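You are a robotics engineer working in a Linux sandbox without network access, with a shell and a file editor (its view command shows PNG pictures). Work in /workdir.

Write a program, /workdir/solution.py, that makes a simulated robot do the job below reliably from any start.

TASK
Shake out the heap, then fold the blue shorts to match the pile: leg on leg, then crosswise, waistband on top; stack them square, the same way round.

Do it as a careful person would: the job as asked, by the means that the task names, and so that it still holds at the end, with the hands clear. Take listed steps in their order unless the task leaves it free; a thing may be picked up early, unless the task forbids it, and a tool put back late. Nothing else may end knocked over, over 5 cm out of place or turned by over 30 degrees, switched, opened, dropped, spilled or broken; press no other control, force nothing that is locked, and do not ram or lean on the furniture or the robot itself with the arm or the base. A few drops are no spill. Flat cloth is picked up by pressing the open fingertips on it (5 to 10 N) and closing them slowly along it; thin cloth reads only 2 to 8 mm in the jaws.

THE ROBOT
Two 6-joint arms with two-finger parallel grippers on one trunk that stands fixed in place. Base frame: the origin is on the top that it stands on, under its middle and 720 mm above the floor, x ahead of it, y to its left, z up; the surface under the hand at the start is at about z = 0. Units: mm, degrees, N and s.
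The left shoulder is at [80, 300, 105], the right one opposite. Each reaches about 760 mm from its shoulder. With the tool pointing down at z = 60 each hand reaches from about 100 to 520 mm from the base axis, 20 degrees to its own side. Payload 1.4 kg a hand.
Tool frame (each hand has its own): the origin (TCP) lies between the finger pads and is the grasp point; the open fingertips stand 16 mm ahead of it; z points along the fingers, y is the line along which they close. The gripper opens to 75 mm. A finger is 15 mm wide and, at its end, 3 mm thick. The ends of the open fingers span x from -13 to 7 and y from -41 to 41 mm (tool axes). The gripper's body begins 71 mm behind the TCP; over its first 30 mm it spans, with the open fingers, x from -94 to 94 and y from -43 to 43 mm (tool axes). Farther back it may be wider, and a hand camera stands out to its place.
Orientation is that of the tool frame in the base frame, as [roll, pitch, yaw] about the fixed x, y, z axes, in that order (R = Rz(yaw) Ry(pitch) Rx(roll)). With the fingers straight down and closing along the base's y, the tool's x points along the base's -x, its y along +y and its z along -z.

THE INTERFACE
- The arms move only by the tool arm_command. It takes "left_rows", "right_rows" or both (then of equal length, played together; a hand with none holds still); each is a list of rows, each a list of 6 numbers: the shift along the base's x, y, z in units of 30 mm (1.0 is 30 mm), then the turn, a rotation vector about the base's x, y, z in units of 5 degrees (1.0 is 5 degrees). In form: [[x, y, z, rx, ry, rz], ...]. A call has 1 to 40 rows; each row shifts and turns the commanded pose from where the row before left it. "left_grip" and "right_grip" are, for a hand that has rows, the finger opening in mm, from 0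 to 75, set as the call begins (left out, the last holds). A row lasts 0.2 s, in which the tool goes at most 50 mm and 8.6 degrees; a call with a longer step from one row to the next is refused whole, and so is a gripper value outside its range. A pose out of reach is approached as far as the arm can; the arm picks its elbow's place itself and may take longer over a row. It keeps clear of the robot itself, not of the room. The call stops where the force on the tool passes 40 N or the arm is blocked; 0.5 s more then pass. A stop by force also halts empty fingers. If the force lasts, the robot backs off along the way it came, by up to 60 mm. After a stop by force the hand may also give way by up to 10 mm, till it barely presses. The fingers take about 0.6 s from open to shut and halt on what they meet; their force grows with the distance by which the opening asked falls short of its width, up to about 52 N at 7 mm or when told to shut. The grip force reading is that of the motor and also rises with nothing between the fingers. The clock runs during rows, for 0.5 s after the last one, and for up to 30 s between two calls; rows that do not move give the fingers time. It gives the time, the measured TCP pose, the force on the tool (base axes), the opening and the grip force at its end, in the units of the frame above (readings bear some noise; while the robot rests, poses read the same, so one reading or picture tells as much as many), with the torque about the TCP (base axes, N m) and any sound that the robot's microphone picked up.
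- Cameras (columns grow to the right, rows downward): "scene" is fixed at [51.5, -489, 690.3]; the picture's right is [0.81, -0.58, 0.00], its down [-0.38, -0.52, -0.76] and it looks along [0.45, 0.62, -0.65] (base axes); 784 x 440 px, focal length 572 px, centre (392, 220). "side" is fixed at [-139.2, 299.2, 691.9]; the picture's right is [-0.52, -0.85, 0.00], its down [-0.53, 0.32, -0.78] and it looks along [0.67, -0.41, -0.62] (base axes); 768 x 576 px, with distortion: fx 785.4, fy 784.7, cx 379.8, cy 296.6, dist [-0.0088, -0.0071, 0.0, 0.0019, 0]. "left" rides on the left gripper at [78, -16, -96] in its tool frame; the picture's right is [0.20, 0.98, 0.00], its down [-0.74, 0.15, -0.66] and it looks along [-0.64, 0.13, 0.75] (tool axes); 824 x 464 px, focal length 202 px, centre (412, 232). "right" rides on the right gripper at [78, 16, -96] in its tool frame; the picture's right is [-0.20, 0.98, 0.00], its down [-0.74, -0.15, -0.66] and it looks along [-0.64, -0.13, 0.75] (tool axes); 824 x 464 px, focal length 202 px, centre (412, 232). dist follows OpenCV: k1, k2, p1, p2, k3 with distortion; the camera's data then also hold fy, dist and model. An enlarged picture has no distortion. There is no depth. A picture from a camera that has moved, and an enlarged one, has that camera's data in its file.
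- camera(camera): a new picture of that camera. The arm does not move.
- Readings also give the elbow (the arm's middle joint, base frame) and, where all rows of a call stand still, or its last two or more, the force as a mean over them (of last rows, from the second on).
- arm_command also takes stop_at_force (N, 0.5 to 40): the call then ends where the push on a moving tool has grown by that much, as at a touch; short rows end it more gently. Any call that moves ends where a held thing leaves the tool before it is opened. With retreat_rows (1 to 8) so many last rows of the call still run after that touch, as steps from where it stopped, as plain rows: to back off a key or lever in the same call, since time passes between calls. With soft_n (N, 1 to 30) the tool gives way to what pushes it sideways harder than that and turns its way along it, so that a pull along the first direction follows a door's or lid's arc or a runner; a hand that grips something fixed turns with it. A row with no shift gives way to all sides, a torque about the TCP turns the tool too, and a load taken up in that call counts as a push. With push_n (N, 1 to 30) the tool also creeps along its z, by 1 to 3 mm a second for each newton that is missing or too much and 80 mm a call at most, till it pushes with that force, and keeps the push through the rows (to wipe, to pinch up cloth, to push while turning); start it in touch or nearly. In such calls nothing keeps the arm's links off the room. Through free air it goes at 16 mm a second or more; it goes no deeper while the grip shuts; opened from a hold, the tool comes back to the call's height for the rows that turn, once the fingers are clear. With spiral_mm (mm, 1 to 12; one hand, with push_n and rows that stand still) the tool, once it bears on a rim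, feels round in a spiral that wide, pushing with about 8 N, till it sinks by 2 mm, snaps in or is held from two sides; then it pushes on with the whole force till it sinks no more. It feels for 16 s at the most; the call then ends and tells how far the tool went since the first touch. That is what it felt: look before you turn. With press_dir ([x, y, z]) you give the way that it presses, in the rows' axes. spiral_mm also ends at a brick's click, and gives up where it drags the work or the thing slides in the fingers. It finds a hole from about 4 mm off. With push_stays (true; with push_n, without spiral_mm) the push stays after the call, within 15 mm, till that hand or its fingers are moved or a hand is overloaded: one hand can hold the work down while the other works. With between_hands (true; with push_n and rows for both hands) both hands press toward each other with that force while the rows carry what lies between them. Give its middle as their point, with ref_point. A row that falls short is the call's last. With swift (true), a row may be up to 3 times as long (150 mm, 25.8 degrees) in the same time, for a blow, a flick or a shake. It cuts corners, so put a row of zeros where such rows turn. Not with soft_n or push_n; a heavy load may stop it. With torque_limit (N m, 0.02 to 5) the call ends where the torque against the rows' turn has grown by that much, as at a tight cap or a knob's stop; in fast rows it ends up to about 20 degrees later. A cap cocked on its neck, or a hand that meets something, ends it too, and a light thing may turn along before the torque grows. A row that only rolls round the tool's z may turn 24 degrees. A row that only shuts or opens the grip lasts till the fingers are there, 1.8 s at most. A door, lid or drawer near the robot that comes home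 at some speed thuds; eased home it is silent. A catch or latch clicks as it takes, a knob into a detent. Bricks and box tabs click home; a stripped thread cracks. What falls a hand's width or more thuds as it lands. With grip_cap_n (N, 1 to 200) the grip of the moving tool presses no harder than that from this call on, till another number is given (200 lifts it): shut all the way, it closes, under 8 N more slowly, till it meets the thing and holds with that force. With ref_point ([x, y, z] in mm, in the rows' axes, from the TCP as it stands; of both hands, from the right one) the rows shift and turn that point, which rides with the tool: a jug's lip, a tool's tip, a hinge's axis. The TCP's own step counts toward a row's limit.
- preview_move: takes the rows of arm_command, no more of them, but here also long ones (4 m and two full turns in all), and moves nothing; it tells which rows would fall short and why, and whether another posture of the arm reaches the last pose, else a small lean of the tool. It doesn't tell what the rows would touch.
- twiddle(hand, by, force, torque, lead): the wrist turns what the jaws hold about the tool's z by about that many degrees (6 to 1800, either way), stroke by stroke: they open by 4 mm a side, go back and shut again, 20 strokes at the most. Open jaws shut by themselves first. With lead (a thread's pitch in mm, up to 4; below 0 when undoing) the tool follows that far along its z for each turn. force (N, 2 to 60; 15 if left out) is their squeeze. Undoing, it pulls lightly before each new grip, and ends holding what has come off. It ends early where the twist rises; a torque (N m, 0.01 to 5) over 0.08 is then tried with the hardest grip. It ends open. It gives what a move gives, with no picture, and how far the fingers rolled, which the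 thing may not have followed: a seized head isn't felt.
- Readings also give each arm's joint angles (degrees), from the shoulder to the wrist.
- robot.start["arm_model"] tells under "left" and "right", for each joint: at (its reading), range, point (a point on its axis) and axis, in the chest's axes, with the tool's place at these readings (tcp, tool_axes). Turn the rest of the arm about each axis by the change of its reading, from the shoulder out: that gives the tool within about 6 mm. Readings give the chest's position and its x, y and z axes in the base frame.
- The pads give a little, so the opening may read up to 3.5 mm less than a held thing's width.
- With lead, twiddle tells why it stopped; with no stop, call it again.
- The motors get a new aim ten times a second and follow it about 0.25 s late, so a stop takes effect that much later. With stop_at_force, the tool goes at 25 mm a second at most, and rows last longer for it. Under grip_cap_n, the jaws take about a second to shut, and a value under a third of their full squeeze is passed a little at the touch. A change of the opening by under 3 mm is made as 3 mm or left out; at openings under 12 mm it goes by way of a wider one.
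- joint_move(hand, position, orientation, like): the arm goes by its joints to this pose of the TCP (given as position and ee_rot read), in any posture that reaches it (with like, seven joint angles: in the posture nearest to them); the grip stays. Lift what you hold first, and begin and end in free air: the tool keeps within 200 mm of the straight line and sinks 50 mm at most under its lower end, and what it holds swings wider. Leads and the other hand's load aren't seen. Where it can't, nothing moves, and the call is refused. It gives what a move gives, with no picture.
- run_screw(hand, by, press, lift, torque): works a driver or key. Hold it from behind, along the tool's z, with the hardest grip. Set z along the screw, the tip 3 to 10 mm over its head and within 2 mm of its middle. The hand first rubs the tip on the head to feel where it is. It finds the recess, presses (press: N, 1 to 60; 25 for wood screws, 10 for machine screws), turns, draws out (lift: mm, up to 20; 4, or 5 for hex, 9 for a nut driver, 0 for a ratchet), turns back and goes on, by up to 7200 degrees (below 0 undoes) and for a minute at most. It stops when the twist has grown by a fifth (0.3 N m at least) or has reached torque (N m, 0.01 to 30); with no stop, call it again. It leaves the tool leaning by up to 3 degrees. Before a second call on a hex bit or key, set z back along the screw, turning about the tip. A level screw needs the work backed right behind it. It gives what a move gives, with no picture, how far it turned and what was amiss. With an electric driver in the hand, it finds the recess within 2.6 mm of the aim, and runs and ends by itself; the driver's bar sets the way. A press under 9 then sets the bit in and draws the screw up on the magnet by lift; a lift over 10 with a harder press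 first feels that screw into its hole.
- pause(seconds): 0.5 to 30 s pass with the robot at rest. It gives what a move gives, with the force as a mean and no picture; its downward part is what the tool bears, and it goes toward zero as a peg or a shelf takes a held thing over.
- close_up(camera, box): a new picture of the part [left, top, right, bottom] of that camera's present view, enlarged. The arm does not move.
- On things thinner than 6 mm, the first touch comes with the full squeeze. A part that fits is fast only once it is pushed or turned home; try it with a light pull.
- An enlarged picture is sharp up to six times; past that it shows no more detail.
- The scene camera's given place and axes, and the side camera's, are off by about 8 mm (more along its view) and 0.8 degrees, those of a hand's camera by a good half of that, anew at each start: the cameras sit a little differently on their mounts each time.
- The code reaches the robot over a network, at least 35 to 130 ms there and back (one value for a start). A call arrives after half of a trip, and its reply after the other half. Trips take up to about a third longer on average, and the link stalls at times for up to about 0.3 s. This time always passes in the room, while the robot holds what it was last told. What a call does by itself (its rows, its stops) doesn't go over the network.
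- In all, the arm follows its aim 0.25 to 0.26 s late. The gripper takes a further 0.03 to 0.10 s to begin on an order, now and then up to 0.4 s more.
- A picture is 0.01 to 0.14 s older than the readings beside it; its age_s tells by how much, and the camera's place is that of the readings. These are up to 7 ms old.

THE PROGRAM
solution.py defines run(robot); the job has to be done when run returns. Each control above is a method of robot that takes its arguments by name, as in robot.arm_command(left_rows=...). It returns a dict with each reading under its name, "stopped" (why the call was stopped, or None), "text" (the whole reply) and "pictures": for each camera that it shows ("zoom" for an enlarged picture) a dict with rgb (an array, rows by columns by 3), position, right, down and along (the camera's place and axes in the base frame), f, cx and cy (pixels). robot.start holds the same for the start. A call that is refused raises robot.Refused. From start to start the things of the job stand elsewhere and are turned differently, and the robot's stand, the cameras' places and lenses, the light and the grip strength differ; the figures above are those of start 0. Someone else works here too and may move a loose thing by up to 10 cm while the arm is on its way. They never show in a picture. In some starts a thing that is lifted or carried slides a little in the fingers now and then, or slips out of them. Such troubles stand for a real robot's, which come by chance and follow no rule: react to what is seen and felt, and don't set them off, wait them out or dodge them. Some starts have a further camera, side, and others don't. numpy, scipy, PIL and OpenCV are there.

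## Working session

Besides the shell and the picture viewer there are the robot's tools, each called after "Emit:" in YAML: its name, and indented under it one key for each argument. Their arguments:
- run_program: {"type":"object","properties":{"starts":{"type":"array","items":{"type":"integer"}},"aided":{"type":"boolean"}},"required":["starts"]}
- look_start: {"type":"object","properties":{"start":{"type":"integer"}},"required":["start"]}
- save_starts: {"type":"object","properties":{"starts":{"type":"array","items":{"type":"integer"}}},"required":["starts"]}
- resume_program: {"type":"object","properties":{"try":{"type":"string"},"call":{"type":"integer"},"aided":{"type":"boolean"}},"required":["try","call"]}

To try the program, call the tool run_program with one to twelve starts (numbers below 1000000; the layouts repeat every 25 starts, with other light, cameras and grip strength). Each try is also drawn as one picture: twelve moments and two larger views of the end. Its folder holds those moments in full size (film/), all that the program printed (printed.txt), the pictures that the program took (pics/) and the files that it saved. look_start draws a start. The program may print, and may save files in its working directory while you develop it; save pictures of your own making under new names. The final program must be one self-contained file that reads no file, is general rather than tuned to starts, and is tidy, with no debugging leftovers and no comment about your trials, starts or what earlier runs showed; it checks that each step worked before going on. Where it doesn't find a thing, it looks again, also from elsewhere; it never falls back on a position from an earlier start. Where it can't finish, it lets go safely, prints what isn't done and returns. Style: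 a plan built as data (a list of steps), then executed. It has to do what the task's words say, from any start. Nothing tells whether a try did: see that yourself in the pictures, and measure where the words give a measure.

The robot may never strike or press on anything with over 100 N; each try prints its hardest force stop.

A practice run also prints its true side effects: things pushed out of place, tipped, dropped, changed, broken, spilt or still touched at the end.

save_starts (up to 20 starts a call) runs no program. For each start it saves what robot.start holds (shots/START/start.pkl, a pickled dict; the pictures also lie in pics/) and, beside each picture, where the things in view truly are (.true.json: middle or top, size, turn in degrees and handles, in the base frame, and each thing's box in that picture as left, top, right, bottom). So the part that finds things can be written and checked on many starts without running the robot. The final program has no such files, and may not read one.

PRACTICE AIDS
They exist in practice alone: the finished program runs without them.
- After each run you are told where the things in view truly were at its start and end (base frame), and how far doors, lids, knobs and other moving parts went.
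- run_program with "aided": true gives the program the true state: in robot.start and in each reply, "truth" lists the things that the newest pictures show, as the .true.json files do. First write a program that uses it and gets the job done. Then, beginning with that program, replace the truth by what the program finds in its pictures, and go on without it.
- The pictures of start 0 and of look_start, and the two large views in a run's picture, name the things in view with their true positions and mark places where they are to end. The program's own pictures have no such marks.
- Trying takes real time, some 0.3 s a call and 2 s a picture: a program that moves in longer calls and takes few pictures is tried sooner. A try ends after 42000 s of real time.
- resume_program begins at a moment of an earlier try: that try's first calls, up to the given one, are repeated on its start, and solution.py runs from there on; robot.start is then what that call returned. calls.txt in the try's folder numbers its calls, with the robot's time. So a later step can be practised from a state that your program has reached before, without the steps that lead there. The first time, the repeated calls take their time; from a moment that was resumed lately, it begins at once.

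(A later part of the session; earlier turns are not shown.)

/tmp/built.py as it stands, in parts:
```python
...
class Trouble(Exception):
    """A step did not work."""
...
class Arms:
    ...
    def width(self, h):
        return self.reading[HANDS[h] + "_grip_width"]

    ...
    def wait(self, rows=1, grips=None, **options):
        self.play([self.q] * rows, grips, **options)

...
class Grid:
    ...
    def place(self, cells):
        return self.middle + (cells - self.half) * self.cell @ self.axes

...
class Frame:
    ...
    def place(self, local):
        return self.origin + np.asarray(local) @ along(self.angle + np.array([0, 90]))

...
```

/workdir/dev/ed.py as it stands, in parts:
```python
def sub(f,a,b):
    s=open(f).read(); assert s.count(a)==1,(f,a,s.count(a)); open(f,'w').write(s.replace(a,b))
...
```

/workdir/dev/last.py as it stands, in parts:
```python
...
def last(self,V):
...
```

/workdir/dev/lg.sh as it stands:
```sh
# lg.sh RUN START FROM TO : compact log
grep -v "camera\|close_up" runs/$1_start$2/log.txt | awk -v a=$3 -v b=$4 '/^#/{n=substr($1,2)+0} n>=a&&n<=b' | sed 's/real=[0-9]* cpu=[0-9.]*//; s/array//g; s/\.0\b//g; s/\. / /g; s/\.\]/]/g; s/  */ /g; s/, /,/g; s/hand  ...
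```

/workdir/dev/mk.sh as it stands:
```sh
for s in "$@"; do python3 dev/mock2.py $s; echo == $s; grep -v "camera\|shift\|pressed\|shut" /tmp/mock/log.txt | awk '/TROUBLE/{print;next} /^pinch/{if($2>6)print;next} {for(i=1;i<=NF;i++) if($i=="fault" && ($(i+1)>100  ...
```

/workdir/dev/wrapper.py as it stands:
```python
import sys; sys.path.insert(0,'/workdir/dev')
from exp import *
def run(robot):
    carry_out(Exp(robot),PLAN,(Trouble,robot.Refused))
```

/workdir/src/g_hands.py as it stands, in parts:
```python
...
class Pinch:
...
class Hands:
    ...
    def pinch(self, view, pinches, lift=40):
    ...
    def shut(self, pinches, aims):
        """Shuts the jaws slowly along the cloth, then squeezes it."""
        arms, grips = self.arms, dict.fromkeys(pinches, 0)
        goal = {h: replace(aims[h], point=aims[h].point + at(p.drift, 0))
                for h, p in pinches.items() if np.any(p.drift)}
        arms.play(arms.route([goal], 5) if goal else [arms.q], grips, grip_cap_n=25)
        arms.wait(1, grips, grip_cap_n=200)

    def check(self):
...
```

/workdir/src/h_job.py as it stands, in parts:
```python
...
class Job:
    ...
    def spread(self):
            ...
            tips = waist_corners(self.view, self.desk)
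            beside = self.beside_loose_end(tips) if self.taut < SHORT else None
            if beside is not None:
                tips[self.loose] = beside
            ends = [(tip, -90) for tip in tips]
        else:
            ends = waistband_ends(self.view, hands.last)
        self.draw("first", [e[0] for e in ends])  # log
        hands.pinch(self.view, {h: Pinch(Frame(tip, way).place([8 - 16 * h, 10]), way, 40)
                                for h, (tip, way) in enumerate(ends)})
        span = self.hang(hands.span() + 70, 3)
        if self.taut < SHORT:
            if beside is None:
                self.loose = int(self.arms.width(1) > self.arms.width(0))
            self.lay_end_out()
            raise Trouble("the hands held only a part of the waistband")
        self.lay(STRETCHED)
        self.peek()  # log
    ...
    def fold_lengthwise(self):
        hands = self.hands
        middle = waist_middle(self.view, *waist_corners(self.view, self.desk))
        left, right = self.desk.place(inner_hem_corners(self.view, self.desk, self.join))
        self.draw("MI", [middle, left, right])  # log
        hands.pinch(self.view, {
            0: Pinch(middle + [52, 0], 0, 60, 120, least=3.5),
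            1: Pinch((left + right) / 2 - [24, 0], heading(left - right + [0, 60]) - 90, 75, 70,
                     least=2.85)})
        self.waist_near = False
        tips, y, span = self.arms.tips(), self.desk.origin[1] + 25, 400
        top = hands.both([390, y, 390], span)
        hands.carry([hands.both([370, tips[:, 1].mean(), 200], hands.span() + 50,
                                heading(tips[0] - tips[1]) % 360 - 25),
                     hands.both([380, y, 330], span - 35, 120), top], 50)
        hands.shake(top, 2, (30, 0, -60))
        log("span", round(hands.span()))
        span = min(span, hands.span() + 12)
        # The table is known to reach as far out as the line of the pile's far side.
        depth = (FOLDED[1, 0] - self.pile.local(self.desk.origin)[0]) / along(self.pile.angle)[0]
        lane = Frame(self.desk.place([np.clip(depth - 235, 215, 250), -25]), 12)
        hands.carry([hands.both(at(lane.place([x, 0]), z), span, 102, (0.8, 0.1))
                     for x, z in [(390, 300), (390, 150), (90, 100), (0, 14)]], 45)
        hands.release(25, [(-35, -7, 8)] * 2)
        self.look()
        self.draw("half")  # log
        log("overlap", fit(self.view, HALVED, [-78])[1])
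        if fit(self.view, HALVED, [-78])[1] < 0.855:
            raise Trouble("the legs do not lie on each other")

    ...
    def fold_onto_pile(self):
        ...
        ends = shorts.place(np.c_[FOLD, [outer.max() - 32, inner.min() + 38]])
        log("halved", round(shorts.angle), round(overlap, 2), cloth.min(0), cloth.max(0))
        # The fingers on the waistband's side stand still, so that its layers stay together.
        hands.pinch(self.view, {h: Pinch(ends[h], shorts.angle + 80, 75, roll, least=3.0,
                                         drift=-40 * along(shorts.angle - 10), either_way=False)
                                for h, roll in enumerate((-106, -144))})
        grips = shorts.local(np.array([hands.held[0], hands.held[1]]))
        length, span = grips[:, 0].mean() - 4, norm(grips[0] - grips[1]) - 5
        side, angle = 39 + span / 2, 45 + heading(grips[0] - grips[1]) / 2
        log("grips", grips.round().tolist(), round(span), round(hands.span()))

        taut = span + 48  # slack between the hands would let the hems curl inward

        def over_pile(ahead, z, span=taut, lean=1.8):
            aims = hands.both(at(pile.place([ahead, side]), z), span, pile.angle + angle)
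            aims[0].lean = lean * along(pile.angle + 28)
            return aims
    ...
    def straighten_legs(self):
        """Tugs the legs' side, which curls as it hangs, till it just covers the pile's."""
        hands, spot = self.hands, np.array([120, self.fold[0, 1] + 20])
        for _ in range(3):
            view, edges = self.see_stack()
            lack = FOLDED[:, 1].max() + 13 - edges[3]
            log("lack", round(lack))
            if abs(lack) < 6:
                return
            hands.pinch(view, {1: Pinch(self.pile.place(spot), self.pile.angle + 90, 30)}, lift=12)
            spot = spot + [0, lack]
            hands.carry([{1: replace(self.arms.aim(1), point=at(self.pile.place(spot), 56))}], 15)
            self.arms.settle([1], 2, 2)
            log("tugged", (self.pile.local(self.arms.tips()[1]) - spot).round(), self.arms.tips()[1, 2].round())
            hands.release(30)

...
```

```bash
cd /workdir; cat src/c_pics.py src/d_cal.py src/e_eyes.py
```

```text
# ---------------------------------------------------------------------------- pictures

def blueness(rgb):
    rgb = rgb.astype(np.float32) + 8
    return np.log(2 * rgb[..., 2] / (rgb[..., 0] + rgb[..., 1]))


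def blurred(layer, cells):
    return cv2.GaussianBlur(layer.astype(np.float32), (0, 0), cells)


def disc(radius):
    size = 2 * int(round(radius)) + 1
    return cv2.getStructuringElement(cv2.MORPH_ELLIPSE, (size, size))


def grown(mask, radius):
    """A mask grown by so many cells, or shrunk if they are fewer than none."""
    change = cv2.dilate if radius > 0 else cv2.erode
    return change(mask.astype(np.uint8), disc(abs(radius))) > 0


class Grid:
    """Square cells on the table around a middle; rows run along the heading given."""

    def __init__(self, middle, half, cell, angle=0.0):
        self.middle, self.cell = np.asarray(middle, float)[:2], cell
        self.axes = np.array([along(angle), along(angle + 90)])
        self.half = (np.ones(2) * half / cell).astype(int)
        self.shape = tuple(2 * self.half + 1)
        self.points = self.place(np.stack(np.indices(self.shape), -1))

    def place(self, cells):
        return self.middle + (cells - self.half) * self.cell @ self.axes

    def cells(self, points):
        return (np.asarray(points)[..., :2] - self.middle) @ self.axes.T / self.cell + self.half

    def raised(self, z):
        return np.dstack([self.points, np.zeros(self.shape) + z])

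    def read(self, layer, points):
        cells = np.clip(np.rint(self.cells(points)).astype(int), 0, 2 * self.half)
        return layer[cells[..., 0], cells[..., 1]]

    def outline(self, mask):
        """Points 2 mm apart, anticlockwise round the largest patch."""
        found, _ = cv2.findContours(mask.astype(np.uint8), cv2.RETR_EXTERNAL, cv2.CHAIN_APPROX_NONE)
        line = self.place(max(found, key=cv2.contourArea)[:, 0, ::-1])
        line = (np.roll(line, 1, 0) + 2 * line + np.roll(line, -1, 0)) / 4
        way = np.r_[0, np.cumsum(norm(np.diff(line, axis=0)))]
        return np.stack([np.interp(np.arange(0, way[-1], 2), way, v) for v in line.T], 1)


class Picture:
    """A picture from a hand's camera, with that camera's place, axes (as columns) and lens."""

    def __init__(self, data, h, q, home):
        self.h, self.q, self.home = h, q, home
        self.rgb = np.ascontiguousarray(data["rgb"], np.uint8)
        self.place = np.array(data["position"], float)
        self.axes = np.array([data["right"], data["down"], data["along"]], float).T
        self.focus, self.centre = data["f"], np.array([data["cx"], data["cy"]], float)
        blue, red = blueness(self.rgb[::4, ::4]).ravel(), self.rgb[::4, ::4, 0].ravel()
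        warm = blue <= max(-0.12, blue.min())
        wood = warm & (red >= np.percentile(red[warm], 75))
        self.wood_blue, self.wood_red = np.median(blue[wood]), np.median(red[wood])
        tips, axes, balls = skeleton(q)
        self.mount = (self.place - tips[h]) @ axes[h], axes[h].T @ self.axes
        self.errors = np.zeros(12)
        self.clear = np.ones(self.rgb.shape[:2], np.uint8)  # 0 where an arm is in the way
        for ball in [*balls[h, :4], *balls[1 - h, :9]]:
            depth = (ball - self.place) @ self.axes[:, 2]
            if depth > 80:
                middle = tuple(int(v) for v in self.pixels(ball))
                cv2.circle(self.clear, middle, int(self.focus * 55 / depth), 0, -1)

    def camera(self, errors):
        """The camera's place and axes, given the errors of six joints, its seat and its turn."""
        tips, axes, _ = Body(self.home, errors[..., None, :6])(self.q)
        tip, tool = tips[..., self.h, :], axes[..., self.h, :, :]
        turn = Rotation.from_rotvec(errors[..., 9:], degrees=True).as_matrix()
        seat = (tool * (self.mount[0] + errors[..., None, 6:9])).sum(-1)
        return tip + seat, tool @ turn @ self.mount[1]

    def corrected(self, errors):
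        self.errors, (self.place, self.axes) = errors, self.camera(errors)
        return self

    def pixels(self, points):
        seen = (points - self.place) @ self.axes
        return self.centre + self.focus * seen[..., :2] / np.maximum(seen[..., 2:], 1e-2)

    def rays(self, pixels):
        """Directions in the camera's own axes."""
        flat = (pixels - self.centre) / self.focus
        return unit(np.concatenate([flat, np.ones_like(flat[..., :1])], -1))

    def sample(self, points):
        """The colours in which points appear, and which of them are in view."""
        uv = self.pixels(points).astype(np.float32)
        inside = cv2.remap(self.clear, uv, None, cv2.INTER_NEAREST) > 0
        return cv2.remap(self.rgb, uv, None, cv2.INTER_LINEAR, None, cv2.BORDER_REPLICATE), inside

    def sort(self, points):
        """1 where points appear on blue cloth, -1 where on wood, 0 where hidden or unseen."""
        rgb, inside = self.sample(points)
        rgb = cv2.GaussianBlur(rgb, (0, 0), 0.7)
        blue = blueness(rgb) - self.wood_blue
        cloth = grown(grown(blue > 0.43, -1), 2) & (blue > 0.3)
        wood = grown((blue < 0.15) & (rgb[..., 0] > 0.42 * self.wood_red), 1) & ~cloth
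        return (1.0 * cloth - wood).astype(np.float32) * inside

    def lines(self, points):
        """How much a raster of points, 1 mm apart, looks like thin dark lines on the cloth."""
        shade = blurred(np.log(self.sample(points)[0][..., 1:].sum(-1) + 10), 1)
        dark = cv2.morphologyEx(shade, cv2.MORPH_BLACKHAT, disc(4))
        return np.minimum(dark, 0.1) * grown(self.sort(points) > 0, -3)


class View:
    """Cloth at one height, as from above: it is where no picture shows wood."""

    def __init__(self, grid, pictures, z=3.0, barred=False):
        self.grid, self.pictures, self.z = grid, pictures, z
        self.open = ~(np.zeros(grid.shape, bool) | barred)
        votes = np.array([picture.sort(grid.raised(z)) for picture in pictures])
        self.sorts = np.where(votes.min(0) < 0, -1, votes.max(0)).astype(np.float32)
        blue = grown(grown((self.sorts > 0) & self.open, -2), 2)
        count, labels, stats, _ = cv2.connectedComponentsWithStats(blue.astype(np.uint8))
        if count < 2 or stats[1:, 4].max() * grid.cell ** 2 < 8000:
            raise Trouble("no blue cloth is in view")
        self.cloth = grown(labels == 1 + stats[1:, 4].argmax(), 2) & (self.sorts > 0)
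        self.points = grid.points[self.cloth]
        self.area = len(self.points) * grid.cell ** 2
        self.outline = grid.outline(self.cloth)

    def bends(self):
        """For each point of the outline, the heading out of the cloth and the angle it makes."""
        before, after = (heading(np.roll(self.outline, k, 0) - self.outline) for k in (11, -11))
        angles = (before - after) % 360
        return after + angles / 2 + 180, angles

    def corners(self):
        """Tip and outward direction of each corner of the outline."""
        headings, angles = self.bends()
        sharpest = np.min([np.roll(angles, k) for k in range(-9, 10)], 0)
        free = self.grid.read(grown(self.sorts < 0, 5), self.outline)
        return [(self.outline[i], along(headings[i]))
                for i in np.flatnonzero((angles <= sharpest) & (angles < 135) & free)]

    def lines(self, grid):
        return np.max([picture.lines(grid.raised(self.z)) for picture in self.pictures], 0)

    def creases(self, points):
        """How strongly the cloth's colour changes at these points, as at an edge or a fold."""
        low, high = points.reshape(-1, 2).min(0), points.reshape(-1, 2).max(0)
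        fine = Grid((low + high) / 2, (high - low) / 2 + 10, 1.0)
        layers = []
        for picture in self.pictures:
            rgb, seen = picture.sample(fine.raised(self.z))
            shade = blurred(np.log(rgb[..., 1:].sum(-1) + 10), 1)
            change = cv2.morphologyEx(shade, cv2.MORPH_GRADIENT, disc(2))
            layers.append(change * grown(seen, -4))
        return fine.read(np.max(layers, 0), points)


# ---------------------------------------------------------------------------- truing the cameras

GRIPPER_OUTLINE = np.array([[345, 180], [480, 180], [625, 300], [560, 464], [265, 464], [200, 300]])
# The likely errors of a hand's camera: those that last, and those of a single picture.
LASTING = np.array([0.5, 0.25, 0.25, 2.1, 1.4, 2.7, 1.2, 1.2, 1.5, 0.3, 0.3, 0.3])
PASSING = np.array([0.19, 0.2, 0.05, 0.05, 0.38, 0.2, 1.0, 1.0, 1.0, 0.08, 0.08, 0.08])


class Landmarks:
    """Features of a picture: as marks on the table top, and as directions into the room."""

    TABLE = Grid((250, -150), (550, 750), 2.0).raised(0)
    AROUND, ABOVE = np.meshgrid(np.arange(-180, 180, 0.25), np.radians(np.arange(-55, 35, 0.25)))
    ROOM = 1e6 * np.dstack([along(AROUND), np.tan(ABOVE)])

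    def __init__(self, picture):
        self.picture = picture
        self.grey = cv2.GaussianBlur(np.log(picture.rgb @ np.float32([0.5, 0.3, 0.2]) + 20),
                                     (0, 0), 0.7)
        free = cv2.fillPoly(np.ones(self.grey.shape, np.uint8), [GRIPPER_OUTLINE], 0)
        cloth = grown(blurred(blueness(picture.rgb), 2) - picture.wood_blue > 0.43, 2)
        self.kinds = [self.find(self.TABLE, free & ~cloth), self.find(self.ROOM, free)]

    def find(self, points, free):
        uv = self.picture.pixels(points).astype(np.float32)
        free = cv2.erode(cv2.remap(free, uv, None, cv2.INTER_NEAREST), np.ones((15, 15)))
        x, y, width, height = cv2.boundingRect(free)
        if min(width, height) < 30:
            return None
        uv, free = uv[y:y + height, x:x + width], free[y:y + height, x:x + width]
        flat = cv2.remap(self.grey, uv, None, cv2.INTER_LINEAR, None, cv2.BORDER_REPLICATE)
        flat -= cv2.GaussianBlur(flat, (0, 0), 12)
        flat /= np.sqrt(cv2.GaussianBlur(flat * flat, (0, 0), 12)) + 0.02
        flat = np.clip(128 + 60 * flat, 0, 255).astype(np.uint8)
        sift = cv2.SIFT_create(1200, contrastThreshold=0.02, edgeThreshold=12)
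        keys = list({key.pt: key for key in sift.detect(flat, free)}.values())
        if len(keys) < 10:
            return None
        for key in keys:
            key.angle = 0
        keys, looks = sift.compute(flat, keys)
        spots = np.float32([key.pt for key in keys])
        rays = self.picture.rays(cv2.remap(uv, spots[None], None, cv2.INTER_LINEAR)[0])
        return spots + np.float32([x, y]), unit(np.sqrt(looks)).astype(np.float32), rays

    def shared(self, other, kind):
        """Pairs of rays, one of each camera, that go to the same feature."""
        a, b = self.kinds[kind], other.kinds[kind]
        if a is None or b is None:
            return np.zeros((0, 2, 3))
        unlike = 2 - 2 * a[1] @ b[1].T
        unlike[cdist(a[0], b[0]) > (75, 100)[kind]] = 0.9
        match, (best, second) = unlike.argmin(1), np.partition(unlike, 1, axis=1)[:, :2].T
        good = (unlike.argmin(0)[match] == np.arange(len(match))) & (best < 0.6 * second)
        good = np.flatnonzero(good & (best < 0.2))
        good = good[np.argsort(best[good])[:80]]
        return np.stack([a[2][good], b[2][match[good]]], 1)


def true_up(loose, fixed=(), lasting=0.0):
    """Moves the loose pictures' cameras till all agree; gives each hand's lasting errors."""
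    marks, pictures = [*loose, *fixed], [mark.picture for mark in loose]
    pairs = [(i, j) for i in range(len(loose)) for j in range(i + 1, len(marks))]
    ties = []
    for kind in (0, 1):
        rays = [marks[i].shared(marks[j], kind) for i, j in pairs]
        ties.append((np.repeat(pairs, [len(r) for r in rays], axis=0), np.concatenate(rays)))

    def gaps(moved=0, *camera):
        places = np.array([mark.picture.place for mark in marks])
        axes = np.array([mark.picture.axes for mark in marks])
        if camera:
            places[moved], axes[moved] = camera
        (eye, ray), (far_eye, far_ray) = [
            (places[who], np.einsum("nkij,nkj->nki", axes[who], rays)) for who, rays in ties]
        depth = -eye[..., 2] / np.minimum(ray[..., 2], -0.05)
        hits = (eye + ray * depth[..., None])[..., :2]
        planes = np.cross(far_eye[:, :1] - far_eye[:, 1:], far_ray)
        skew = (planes[:, 0] * far_ray[:, 1]).sum(1) / (norm(planes).mean(1) + 10)
        return np.vstack([(hits[:, 0] - hits[:, 1]) / (0.005 * norm(depth))[:, None],
                          np.outer(skew / 0.003, [1, 0])])

    owners = np.eye(2)[:, [picture.h for picture in pictures]]
    effect = np.vstack([np.kron(owners, lasting * np.eye(12)),
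                        np.kron(np.eye(len(loose)), np.diag(PASSING))])
    x = np.zeros(len(effect))
    for scale in (25, 20, 14, 10, 7, 5, 3, 2, 2, 1.4, 1, 1):
        gap = gaps()
        weight = 1 / (1 + (gap ** 2).sum(1, keepdims=True) / scale ** 2)
        slope = effect @ [((gaps(i, *camera) - gap) * weight).ravel() / 1e-3
                          for i, picture in enumerate(pictures)
                          for camera in zip(*picture.camera(picture.errors + 1e-3 * np.eye(12)))]
        pull = slope @ (gap * weight).ravel() + x
        step = -np.linalg.solve(slope @ slope.T + np.eye(len(x)), pull)
        x += step
        for picture, change in zip(pictures, (step @ effect).reshape(-1, 12)):
            picture.corrected(picture.errors + change)
    return lasting * x[:24].reshape(2, 12)


# The ends of the left hand's open fingers in its pictures, as pixels from their tips.
FINGER_ENDS = np.array([[[-1, 0], [1, 0], [2, 8], [-1, 26], [-22, 26]],
                        [[-1, 0], [1, 0], [18, 26], [-8, 26], [-6, 10]]])


def mount_error(pictures):
    """How far a hand's camera sits from its given place (tool axes), judged by the fingertips."""
    last, h = pictures[-1], pictures[-1].h
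    light = np.log(np.max([picture.rgb.max(-1) for picture in pictures], 0) + np.float32(40))
    tips, axes, _ = skeleton(last.q)
    ends = tips[h] + np.array([[5, -39.4, 0], [5, 39.4, 0]]) @ axes[h].T
    across, gaps = [], []
    for end, shape in zip(ends, FINGER_ENDS[::-1] * [-1, 1] if h else FINGER_ENDS):
        wedge = cv2.fillPoly(np.ones((36, 49), np.float32), [np.int32(shape + [24, 9])], 0)
        u, v = np.rint(last.pixels(end)).astype(int)
        likeness = cv2.matchTemplate(light[v - 34:v + 52, u - 49:u + 50], wedge,
                                     cv2.TM_CCOEFF_NORMED, mask=np.float32(grown(wedge == 0, 4)))
        _, best, _, spot = cv2.minMaxLoc(np.nan_to_num(likeness, posinf=0))
        ray = last.axes @ last.rays(np.add(spot, (u - 25, v - 25)))
        across.append((np.eye(3) - np.outer(ray, ray)) * (best > 0.6))
        gaps.append(across[-1] @ (end - last.place))
    return np.linalg.solve(sum(across) + 0.05 * np.eye(3), sum(gaps)) @ axes[h]


# ---------------------------------------------------------------------------- looking

# Postures from which the hands' cameras look down on the table; the first sees its middle best.
LOOKS = np.array([[[-24, -21, 53, 83, -4, -87], [-26, 5, 61, 82, -54, 93]],
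                  [[26, 5, 61, 82, 54, -93], [24, -21, 53, 83, 4, 87]],
                  [[66, -17, 90, 83, 36, -108], [-70, -10, 80, 83, -36, 105]]], float)


class Eyes:
    """Takes pictures, and brings them all into one frame."""

    def __init__(self, robot, arms):
        self.robot, self.arms, self.marks, self.errors = robot, arms, [], np.zeros((2, 12))

    def take(self, h):
        data = self.robot.camera(camera=HANDS[h])["pictures"][HANDS[h]]
        picture = Picture(data, h, self.arms.measured(), self.arms.body.home)
        return picture.corrected(self.errors[h].copy())

    def enlarged(self, picture, points):
        """A sharper picture of these points, from a camera that has not moved since."""
        uv, size = picture.pixels(points), np.array(picture.rgb.shape[1::-1])
        low = np.clip(uv.min(0) - 15, 0, size - 60)
        high = np.clip(uv.max(0) + 15, low + 60, size)
        data = self.robot.close_up(camera=HANDS[picture.h], box=[int(v) for v in (*low, *high)])
        large = Picture(data["pictures"]["zoom"], picture.h, picture.q, picture.home)
        large.place, large.axes, large.wood_blue = picture.place, picture.axes, picture.wood_blue
        return large

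    def pose(self, looks, hands):
        goal = self.arms.q.copy()
        goal[list(hands)] = looks[list(hands)]
        self.arms.travel(goal, dict.fromkeys(hands, 75))
        self.arms.wait()
        return [self.take(h) for h in hands]

    def survey(self):
        pictures = [picture for looks in LOOKS[::-1] for picture in self.pose(looks, (0, 1))]
        self.errors[:, 6:9] = [mount_error(pictures[h::2]) for h in (0, 1)]
        self.marks = [Landmarks(p.corrected(self.errors[p.h].copy())) for p in pictures]
        self.errors += true_up(self.marks, lasting=LASTING)
        self.arms.planner.body = Body(self.arms.body.home, self.errors[:, :6])
        return pictures

    def look(self, looks, hands=(0, 1)):
        pictures = self.pose(looks, hands)
        true_up([Landmarks(picture) for picture in pictures], self.marks)
        return pictures


def bared(picture, view, point):
    """The area around a point where a view had cloth and a newer picture shows wood."""
    grid = view.grid
    inside = grown(view.cloth, -7) & (norm(grid.points - point) < 180)
    cv2.fillPoly(picture.clear, [GRIPPER_OUTLINE], 0)
    return (picture.sort(grid.raised(view.z))[inside] < 0).sum() * grid.cell ** 2
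```

```bash
cd /workdir; sh dev/lg.sh 037 369 48 62 200 | grep -v shift; for d in runs/03[5-7]_*; do grep -A4 "^TRY.*{0: (3.0" $d/log.txt | grep -o "w[0-9.]*/[0-9]*" | tr '\n' ' '; grep -B2 "^placed" $d/log.txt | grep -o "w[0-9.]*/[0-9]*" | tail -2| tr '\n' ' '; echo $d; done | grep w | cut -c1-150 | tail -22
```

```text
#48 t=73.3 5 L[202 174 19] F[-2 1 15] w39.8/0 R[192 -136 18] F[-1 -0 10] w39.8/0 n[195 22 2] 
#49 t=76.1 1 {'grip_cap_n': 25,'left_grip': 0,'right_grip': 0} L[212 173 18] F[1 1 15] w3.8/25 R[199 -135 16] F[0 -0 11] w1.8/26 n[195 22 2] 
#50 t=76.9 1 {'grip_cap_n': 200,'left_grip': 0,'right_grip': 0} L[212 173 18] F[1 1 15] w3.4/50 R[199 -135 16] F[-0 -0 10] w1.6/50 n[195 22 2] 
TRY 7 {0: (1.5,40,3.4,([9.6,-0.2,2.2])),1: (1.5,40,1.6,([7.3,2.2,2.4]))}
#51 t=78.1 3 L[216 172 52] F[-1 -0 -1] w3.2/50 R[198 -134 48] F[0 -0 -1] w1.4/50 n[195 22 2] 
#52 t=81.9 14 {} L[396 238 524] F[-0 -1 -2] w2.9/50 R[393 -108 530] F[0 0 0] w1.4/50 n[338 80 449] 
#53 t=83.4 4 L[402 247 533] F[-1 -4 0] w3/50 R[402 -110 532] F[-1 5 1] w1.4/50 n[344 85 464] 
#54 t=86.7 12 {} L[401 246 526] F[-0 -5 -3] w2.6/50 R[396 -114 527] F[-0 4 -3] w1.4/50 n[336 81 459] 
span 388 343
#55 t=93.2 28 {} L[200 246 34] F[2 -2 -0] w2.2/51 R[201 -116 28] F[2 3 -0] w0/43 n[218 59 2] 
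TROUBLE spread the shorts by their waistband the right hand holds no cloth
#56 t=94.4 1 {'left_grip': 45} L[197 249 34] F[1 0 1] w45/0 R[201 -117 28] F[2 2 -0] w0/43 n[218 58 2] 
#57 t=95.8 4 L[191 252 90] F[0 0 -1] w45/0 R[201 -117 28] F[2 2 0] w0/43 n[217 58 2] 
#58 t=100 17 {'left_grip': 75,'right_grip': 75} L[254 179 488] F[0 1 -1] w74.9/0 R[414 -293 405] F[-1 2 -2] w75/0 n[218 59 2] 
#59 t=100.8 1 L[254 179 488] F[0 0 -2] w74.9/0 R[414 -293 406] F[-1 3 -3] w75/0 n[218 59 2] 
pinch 0 [[-37,-9,139,54,-1,49],[53,10,120,54,-1,-37]] {0: (([206.,222.,0]),-90,-89),1: (([221.,-110.,0]),90,89)}
w7.8/32 w8.4/49 w6.4/24 w7.0/42 w6.4/24 w6.7/41 runs/035_start321
w6.2/35 w8.0/42 w6.2/35 w7.8/41 w6.2/35 w6.8/35 runs/035_start346
w7.8/33 w7.0/37 w6.7/28 w6.7/35 w6.7/26 w6.7/35 runs/036_start350
w8.2/46 w6.6/51 w7.7/44 w6.3/51 w7.0/40 w6.0/51 runs/036_start351
w3.8/12 w6.1/24 w4.0/12 w5.0/59 w4.0/12 w4.8/59 runs/036_start354
w6.5/34 w7.6/47 w6.1/34 w6.7/44 w6.1/33 w6.5/42 runs/036_start355
w5.9/31 w6.6/29 w4.7/54 w6.2/27 w4.7/54 w6.2/27 runs/036_start357
w5.5/38 w7.6/17 w5.3/37 w7.0/15 w5.3/37 w7.0/14 runs/036_start358
w7.9/8 w6.4/44 w4.8/56 w5.9/42 w4.8/57 w5.9/42 runs/036_start359
w6.2/38 w6.2/27 w5.6/36 w5.3/52 w5.6/35 w5.3/51 runs/036_start360
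w5.0/35 w7.6/18 w5.0/34 w7.0/15 w4.8/34 w7.0/15 runs/036_start361
w5.9/50 w8.1/49 w5.9/50 w7.4/45 w5.9/50 w5.9/38 runs/037_start362
w6.0/38 w7.2/51 w5.6/38 w6.0/44 w5.6/38 w6.0/44 runs/037_start364
w6.5/22 w7.3/51 w6.3/21 w5.5/42 w6.1/21 w5.5/40 runs/037_start365
w6.8/10 w6.8/47 w7.2/10 w6.5/44 w6.8/9 w6.5/44 runs/037_start366
w5.2/51 w7.4/46 w4.8/51 w7.0/44 w4.8/51 w7.4/46 runs/037_start367
w7.4/43 w6.8/50 w6.1/35 w5.7/43 w6.1/34 w5.7/43 runs/037_start368
w4.5/49 w6.7/39 w4.5/50 w6.1/36 w4.5/50 w6.1/36 runs/037_start369
w7.0/12 w7.8/57 w7.0/12 w7.3/54 w7.3/13 w6.2/49 runs/037_start370
w8.5/8 w7.3/34 w4.9/50 w6.5/30 w4.8/49 w5.3/53 runs/037_start371
w4.2/58 w6.9/7 w3.9/58 w4.7/58 w3.8/57 w4.5/58 runs/037_start373
w7.5/22 w7.1/14 w6.8/17 w6.8/12 w6.8/17 w6.8/11 runs/037_start374
```

```bash
cd /workdir; for d in runs/03[4-7]_*; do grep "^TRY" $d/log.txt | sed 's/array([^)]*)//g' | grep -E "\(1\.5, [0-9]+, (0|1|2\.[0-4])" | sed "s|^|$(basename $d) |"; done | cut -c1-120
```

```text
034_start283 TRY 7 {0: (1.5, 40, 2.4, )}
034_start287 TRY 7 {0: (1.5, 40, 2.3, )}
034_start288 TRY 7 {0: (1.5, 38, 0.0, )}
034_start288 TRY 4 {0: (1.5, 38, 2.2, )}
034_start292 TRY 7 {1: (1.5, 50, 2.4, )}
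034_start294 TRY 7 {0: (1.5, 40, 2.4, ), 1: (1.5, 40, 2.0, )}
034_start295 TRY 7 {1: (1.5, 50, 2.4, )}
035_start313 TRY 7 {1: (1.5, 50, 0.0, )}
035_start313 TRY 4 {1: (1.5, 50, 0.0, )}
035_start313 TRY 4 {1: (1.5, 50, 0.0, )}
035_start313 TRY 7 {1: (1.5, 50, 0.0, )}
035_start313 TRY 4 {1: (1.5, 50, 0.0, )}
035_start313 TRY 4 {1: (1.5, 50, 0.0, )}
035_start316 TRY 7 {0: (1.5, 40, 2.4, ), 1: (1.5, 40, 3.2, )}
035_start338 TRY 7 {1: (1.5, 50, 2.0, )}
036_start352 TRY 7 {0: (1.5, 40, 2.1, ), 1: (1.5, 40, 8.7, )}
036_start354 TRY 7 {0: (1.5, 40, 2.3, )}
036_start359 TRY 7 {0: (1.5, 40, 3.1, ), 1: (1.5, 40, 2.2, )}
036_start359 TRY 7 {0: (1.5, 40, 3.5, ), 1: (1.5, 40, 2.4, )}
036_start361 TRY 7 {0: (1.5, 40, 2.1, )}
037_start338 TRY 7 {1: (1.5, 50, 2.2, )}
037_start362 TRY 7 {1: (1.5, 30, 1.8, )}
037_start362 TRY 7 {1: (1.5, 30, 2.0, )}
037_start362 TRY 7 {1: (1.5, 30, 2.1, )}
037_start364 TRY 7 {1: (1.5, 30, 1.8, )}
037_start364 TRY 7 {1: (1.5, 30, 2.0, )}
037_start365 TRY 7 {1: (1.5, 30, 0.0, )}
037_start365 TRY 4 {1: (1.5, 30, 0.0, )}
037_start365 TRY 4 {1: (1.5, 30, 1.8, )}
037_start365 TRY 7 {1: (1.5, 30, 2.2, )}
037_start367 TRY 7 {1: (1.5, 50, 1.9, )}
037_start367 TRY 7 {0: (1.5, 40, 4.8, ), 1: (1.5, 40, 2.2, )}
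037_start367 TRY 7 {1: (1.5, 30, 1.9, )}
037_start367 TRY 7 {1: (1.5, 30, 2.2, )}
037_start369 TRY 7 {0: (1.5, 40, 3.4, ), 1: (1.5, 40, 1.6, )}
037_start370 TRY 7 {1: (1.5, 30, 1.1, )}
037_start370 TRY 7 {1: (1.5, 30, 2.2, )}
037_start371 TRY 7 {1: (1.5, 30, 2.4, )}
037_start373 TRY 7 {1: (1.5, 30, 0.0, )}
037_start373 TRY 4 {1: (1.5, 30, 0.0, )}
037_start373 TRY 4 {1: (1.5, 30, 0.0, )}
037_start373 TRY 7 {1: (1.5, 30, 0.0, )}
037_start373 TRY 4 {1: (1.5, 30, 0.0, )}
037_start373 TRY 4 {1: (1.5, 30, 1.6, )}
037_start373 TRY 7 {1: (1.5, 30, 2.2, )}
037_start373 TRY 7 {1: (1.5, 30, 2.0, )}
```

```bash
cd /workdir; cat > /tmp/e.py <<'EOF'
import sys; sys.path.insert(0,'/workdir/dev')
from ed import *
g='src/g_hands.py'; h='src/h_job.py'
sub(g,'''        """Shuts the jaws slowly along the cloth, then squeezes it."""''','''        """Shuts the jaws slowly along the cloth, then squeezes it.

        Only under a cap do the jaws follow up as thick cloth gives, so the cap is lifted last.
        """''')
sub(g,'''        arms.wait(1, grips, grip_cap_n=200)
''','''        for cap in (45, 200):
            arms.wait(1, grips, grip_cap_n=cap)
''')
sub(h,'''        hands.pinch(self.view, {h: Pinch(Frame(tip, way).place([8 - 16 * h, 10]), way, 40)
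                                for h, (tip, way) in enumerate(ends)})''','''        hands.pinch(self.view, {h: Pinch(Frame(tip, way).place([8 - 16 * h, 10]), way, 40,
                                         least=1.9) for h, (tip, way) in enumerate(ends)})''')
sub(h,'''        log("span", round(hands.span()))
        span = min(span, hands.span() + 12)
''','''        log("span", round(hands.span()))
        if self.arms.width(0) < 3.2:
            hands.held.pop(1)
            self.arms.wait(1, {1: 45})
            raise Trouble("a layer of the waistband slid out of the jaws")
        span = min(span, hands.span() + 12)
''')
sub(h,"side, angle = 39 + span / 2","side, angle = 36 + span / 2")
sub(h,"if abs(lack) < 6:","if abs(lack) < 8:")
sub(h,"self.pile.angle + 90, 30)}","self.pile.angle + 90, 36)}")
sub(h,"spot = spot + [0, lack]","spot = spot + [0, lack + 5 * np.sign(lack)]")
EOF
python3 /tmp/e.py; cp dev/wrapper.py solution.py; sh dev/mk.sh 0 7 2>&1 | tail; grep placed /tmp/mock/log.txt; python3 dev/build.py; python3 -m pyflakes solution.py 2>&1 | head; grep -n "log\|draw(\|peek\|note(" solution.py | grep -v "np.log"
```

```text
The shorts lie folded on the pile.
== 0
pinch 12.0 [[-31.0, 35.0, 84.0, 39.0, -11.0, -26.0], [65.0, 22.0, 106.0, 35.0, 29.0, 57.0]] {0: (array([475.,  68.,   0.]), 0, -3), 1: (array([277.,  42.,   0.]), 0, 4)}
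The shorts lie folded on the pile.
== 7
pinch 14.6 [[-39.0, 43.0, 69.0, 53.0, -10.0, -36.0], [62.0, 11.0, 119.0, 37.0, 22.0, 58.0]] {0: (array([439.,   6.,   0.]), 0, -1), 1: (array([243., -20.,   0.]), 0, 2)}
placed 10 [[214.0, 230.0], [222.0, 36.0]] [66. 66.]
1389 lines
python3.13: No module named pyflakes
492:        dark = cv2.morphologyEx(shade, cv2.MORPH_BLACKHAT, disc(4))
538:            change = cv2.morphologyEx(shade, cv2.MORPH_GRADIENT, disc(2))
```

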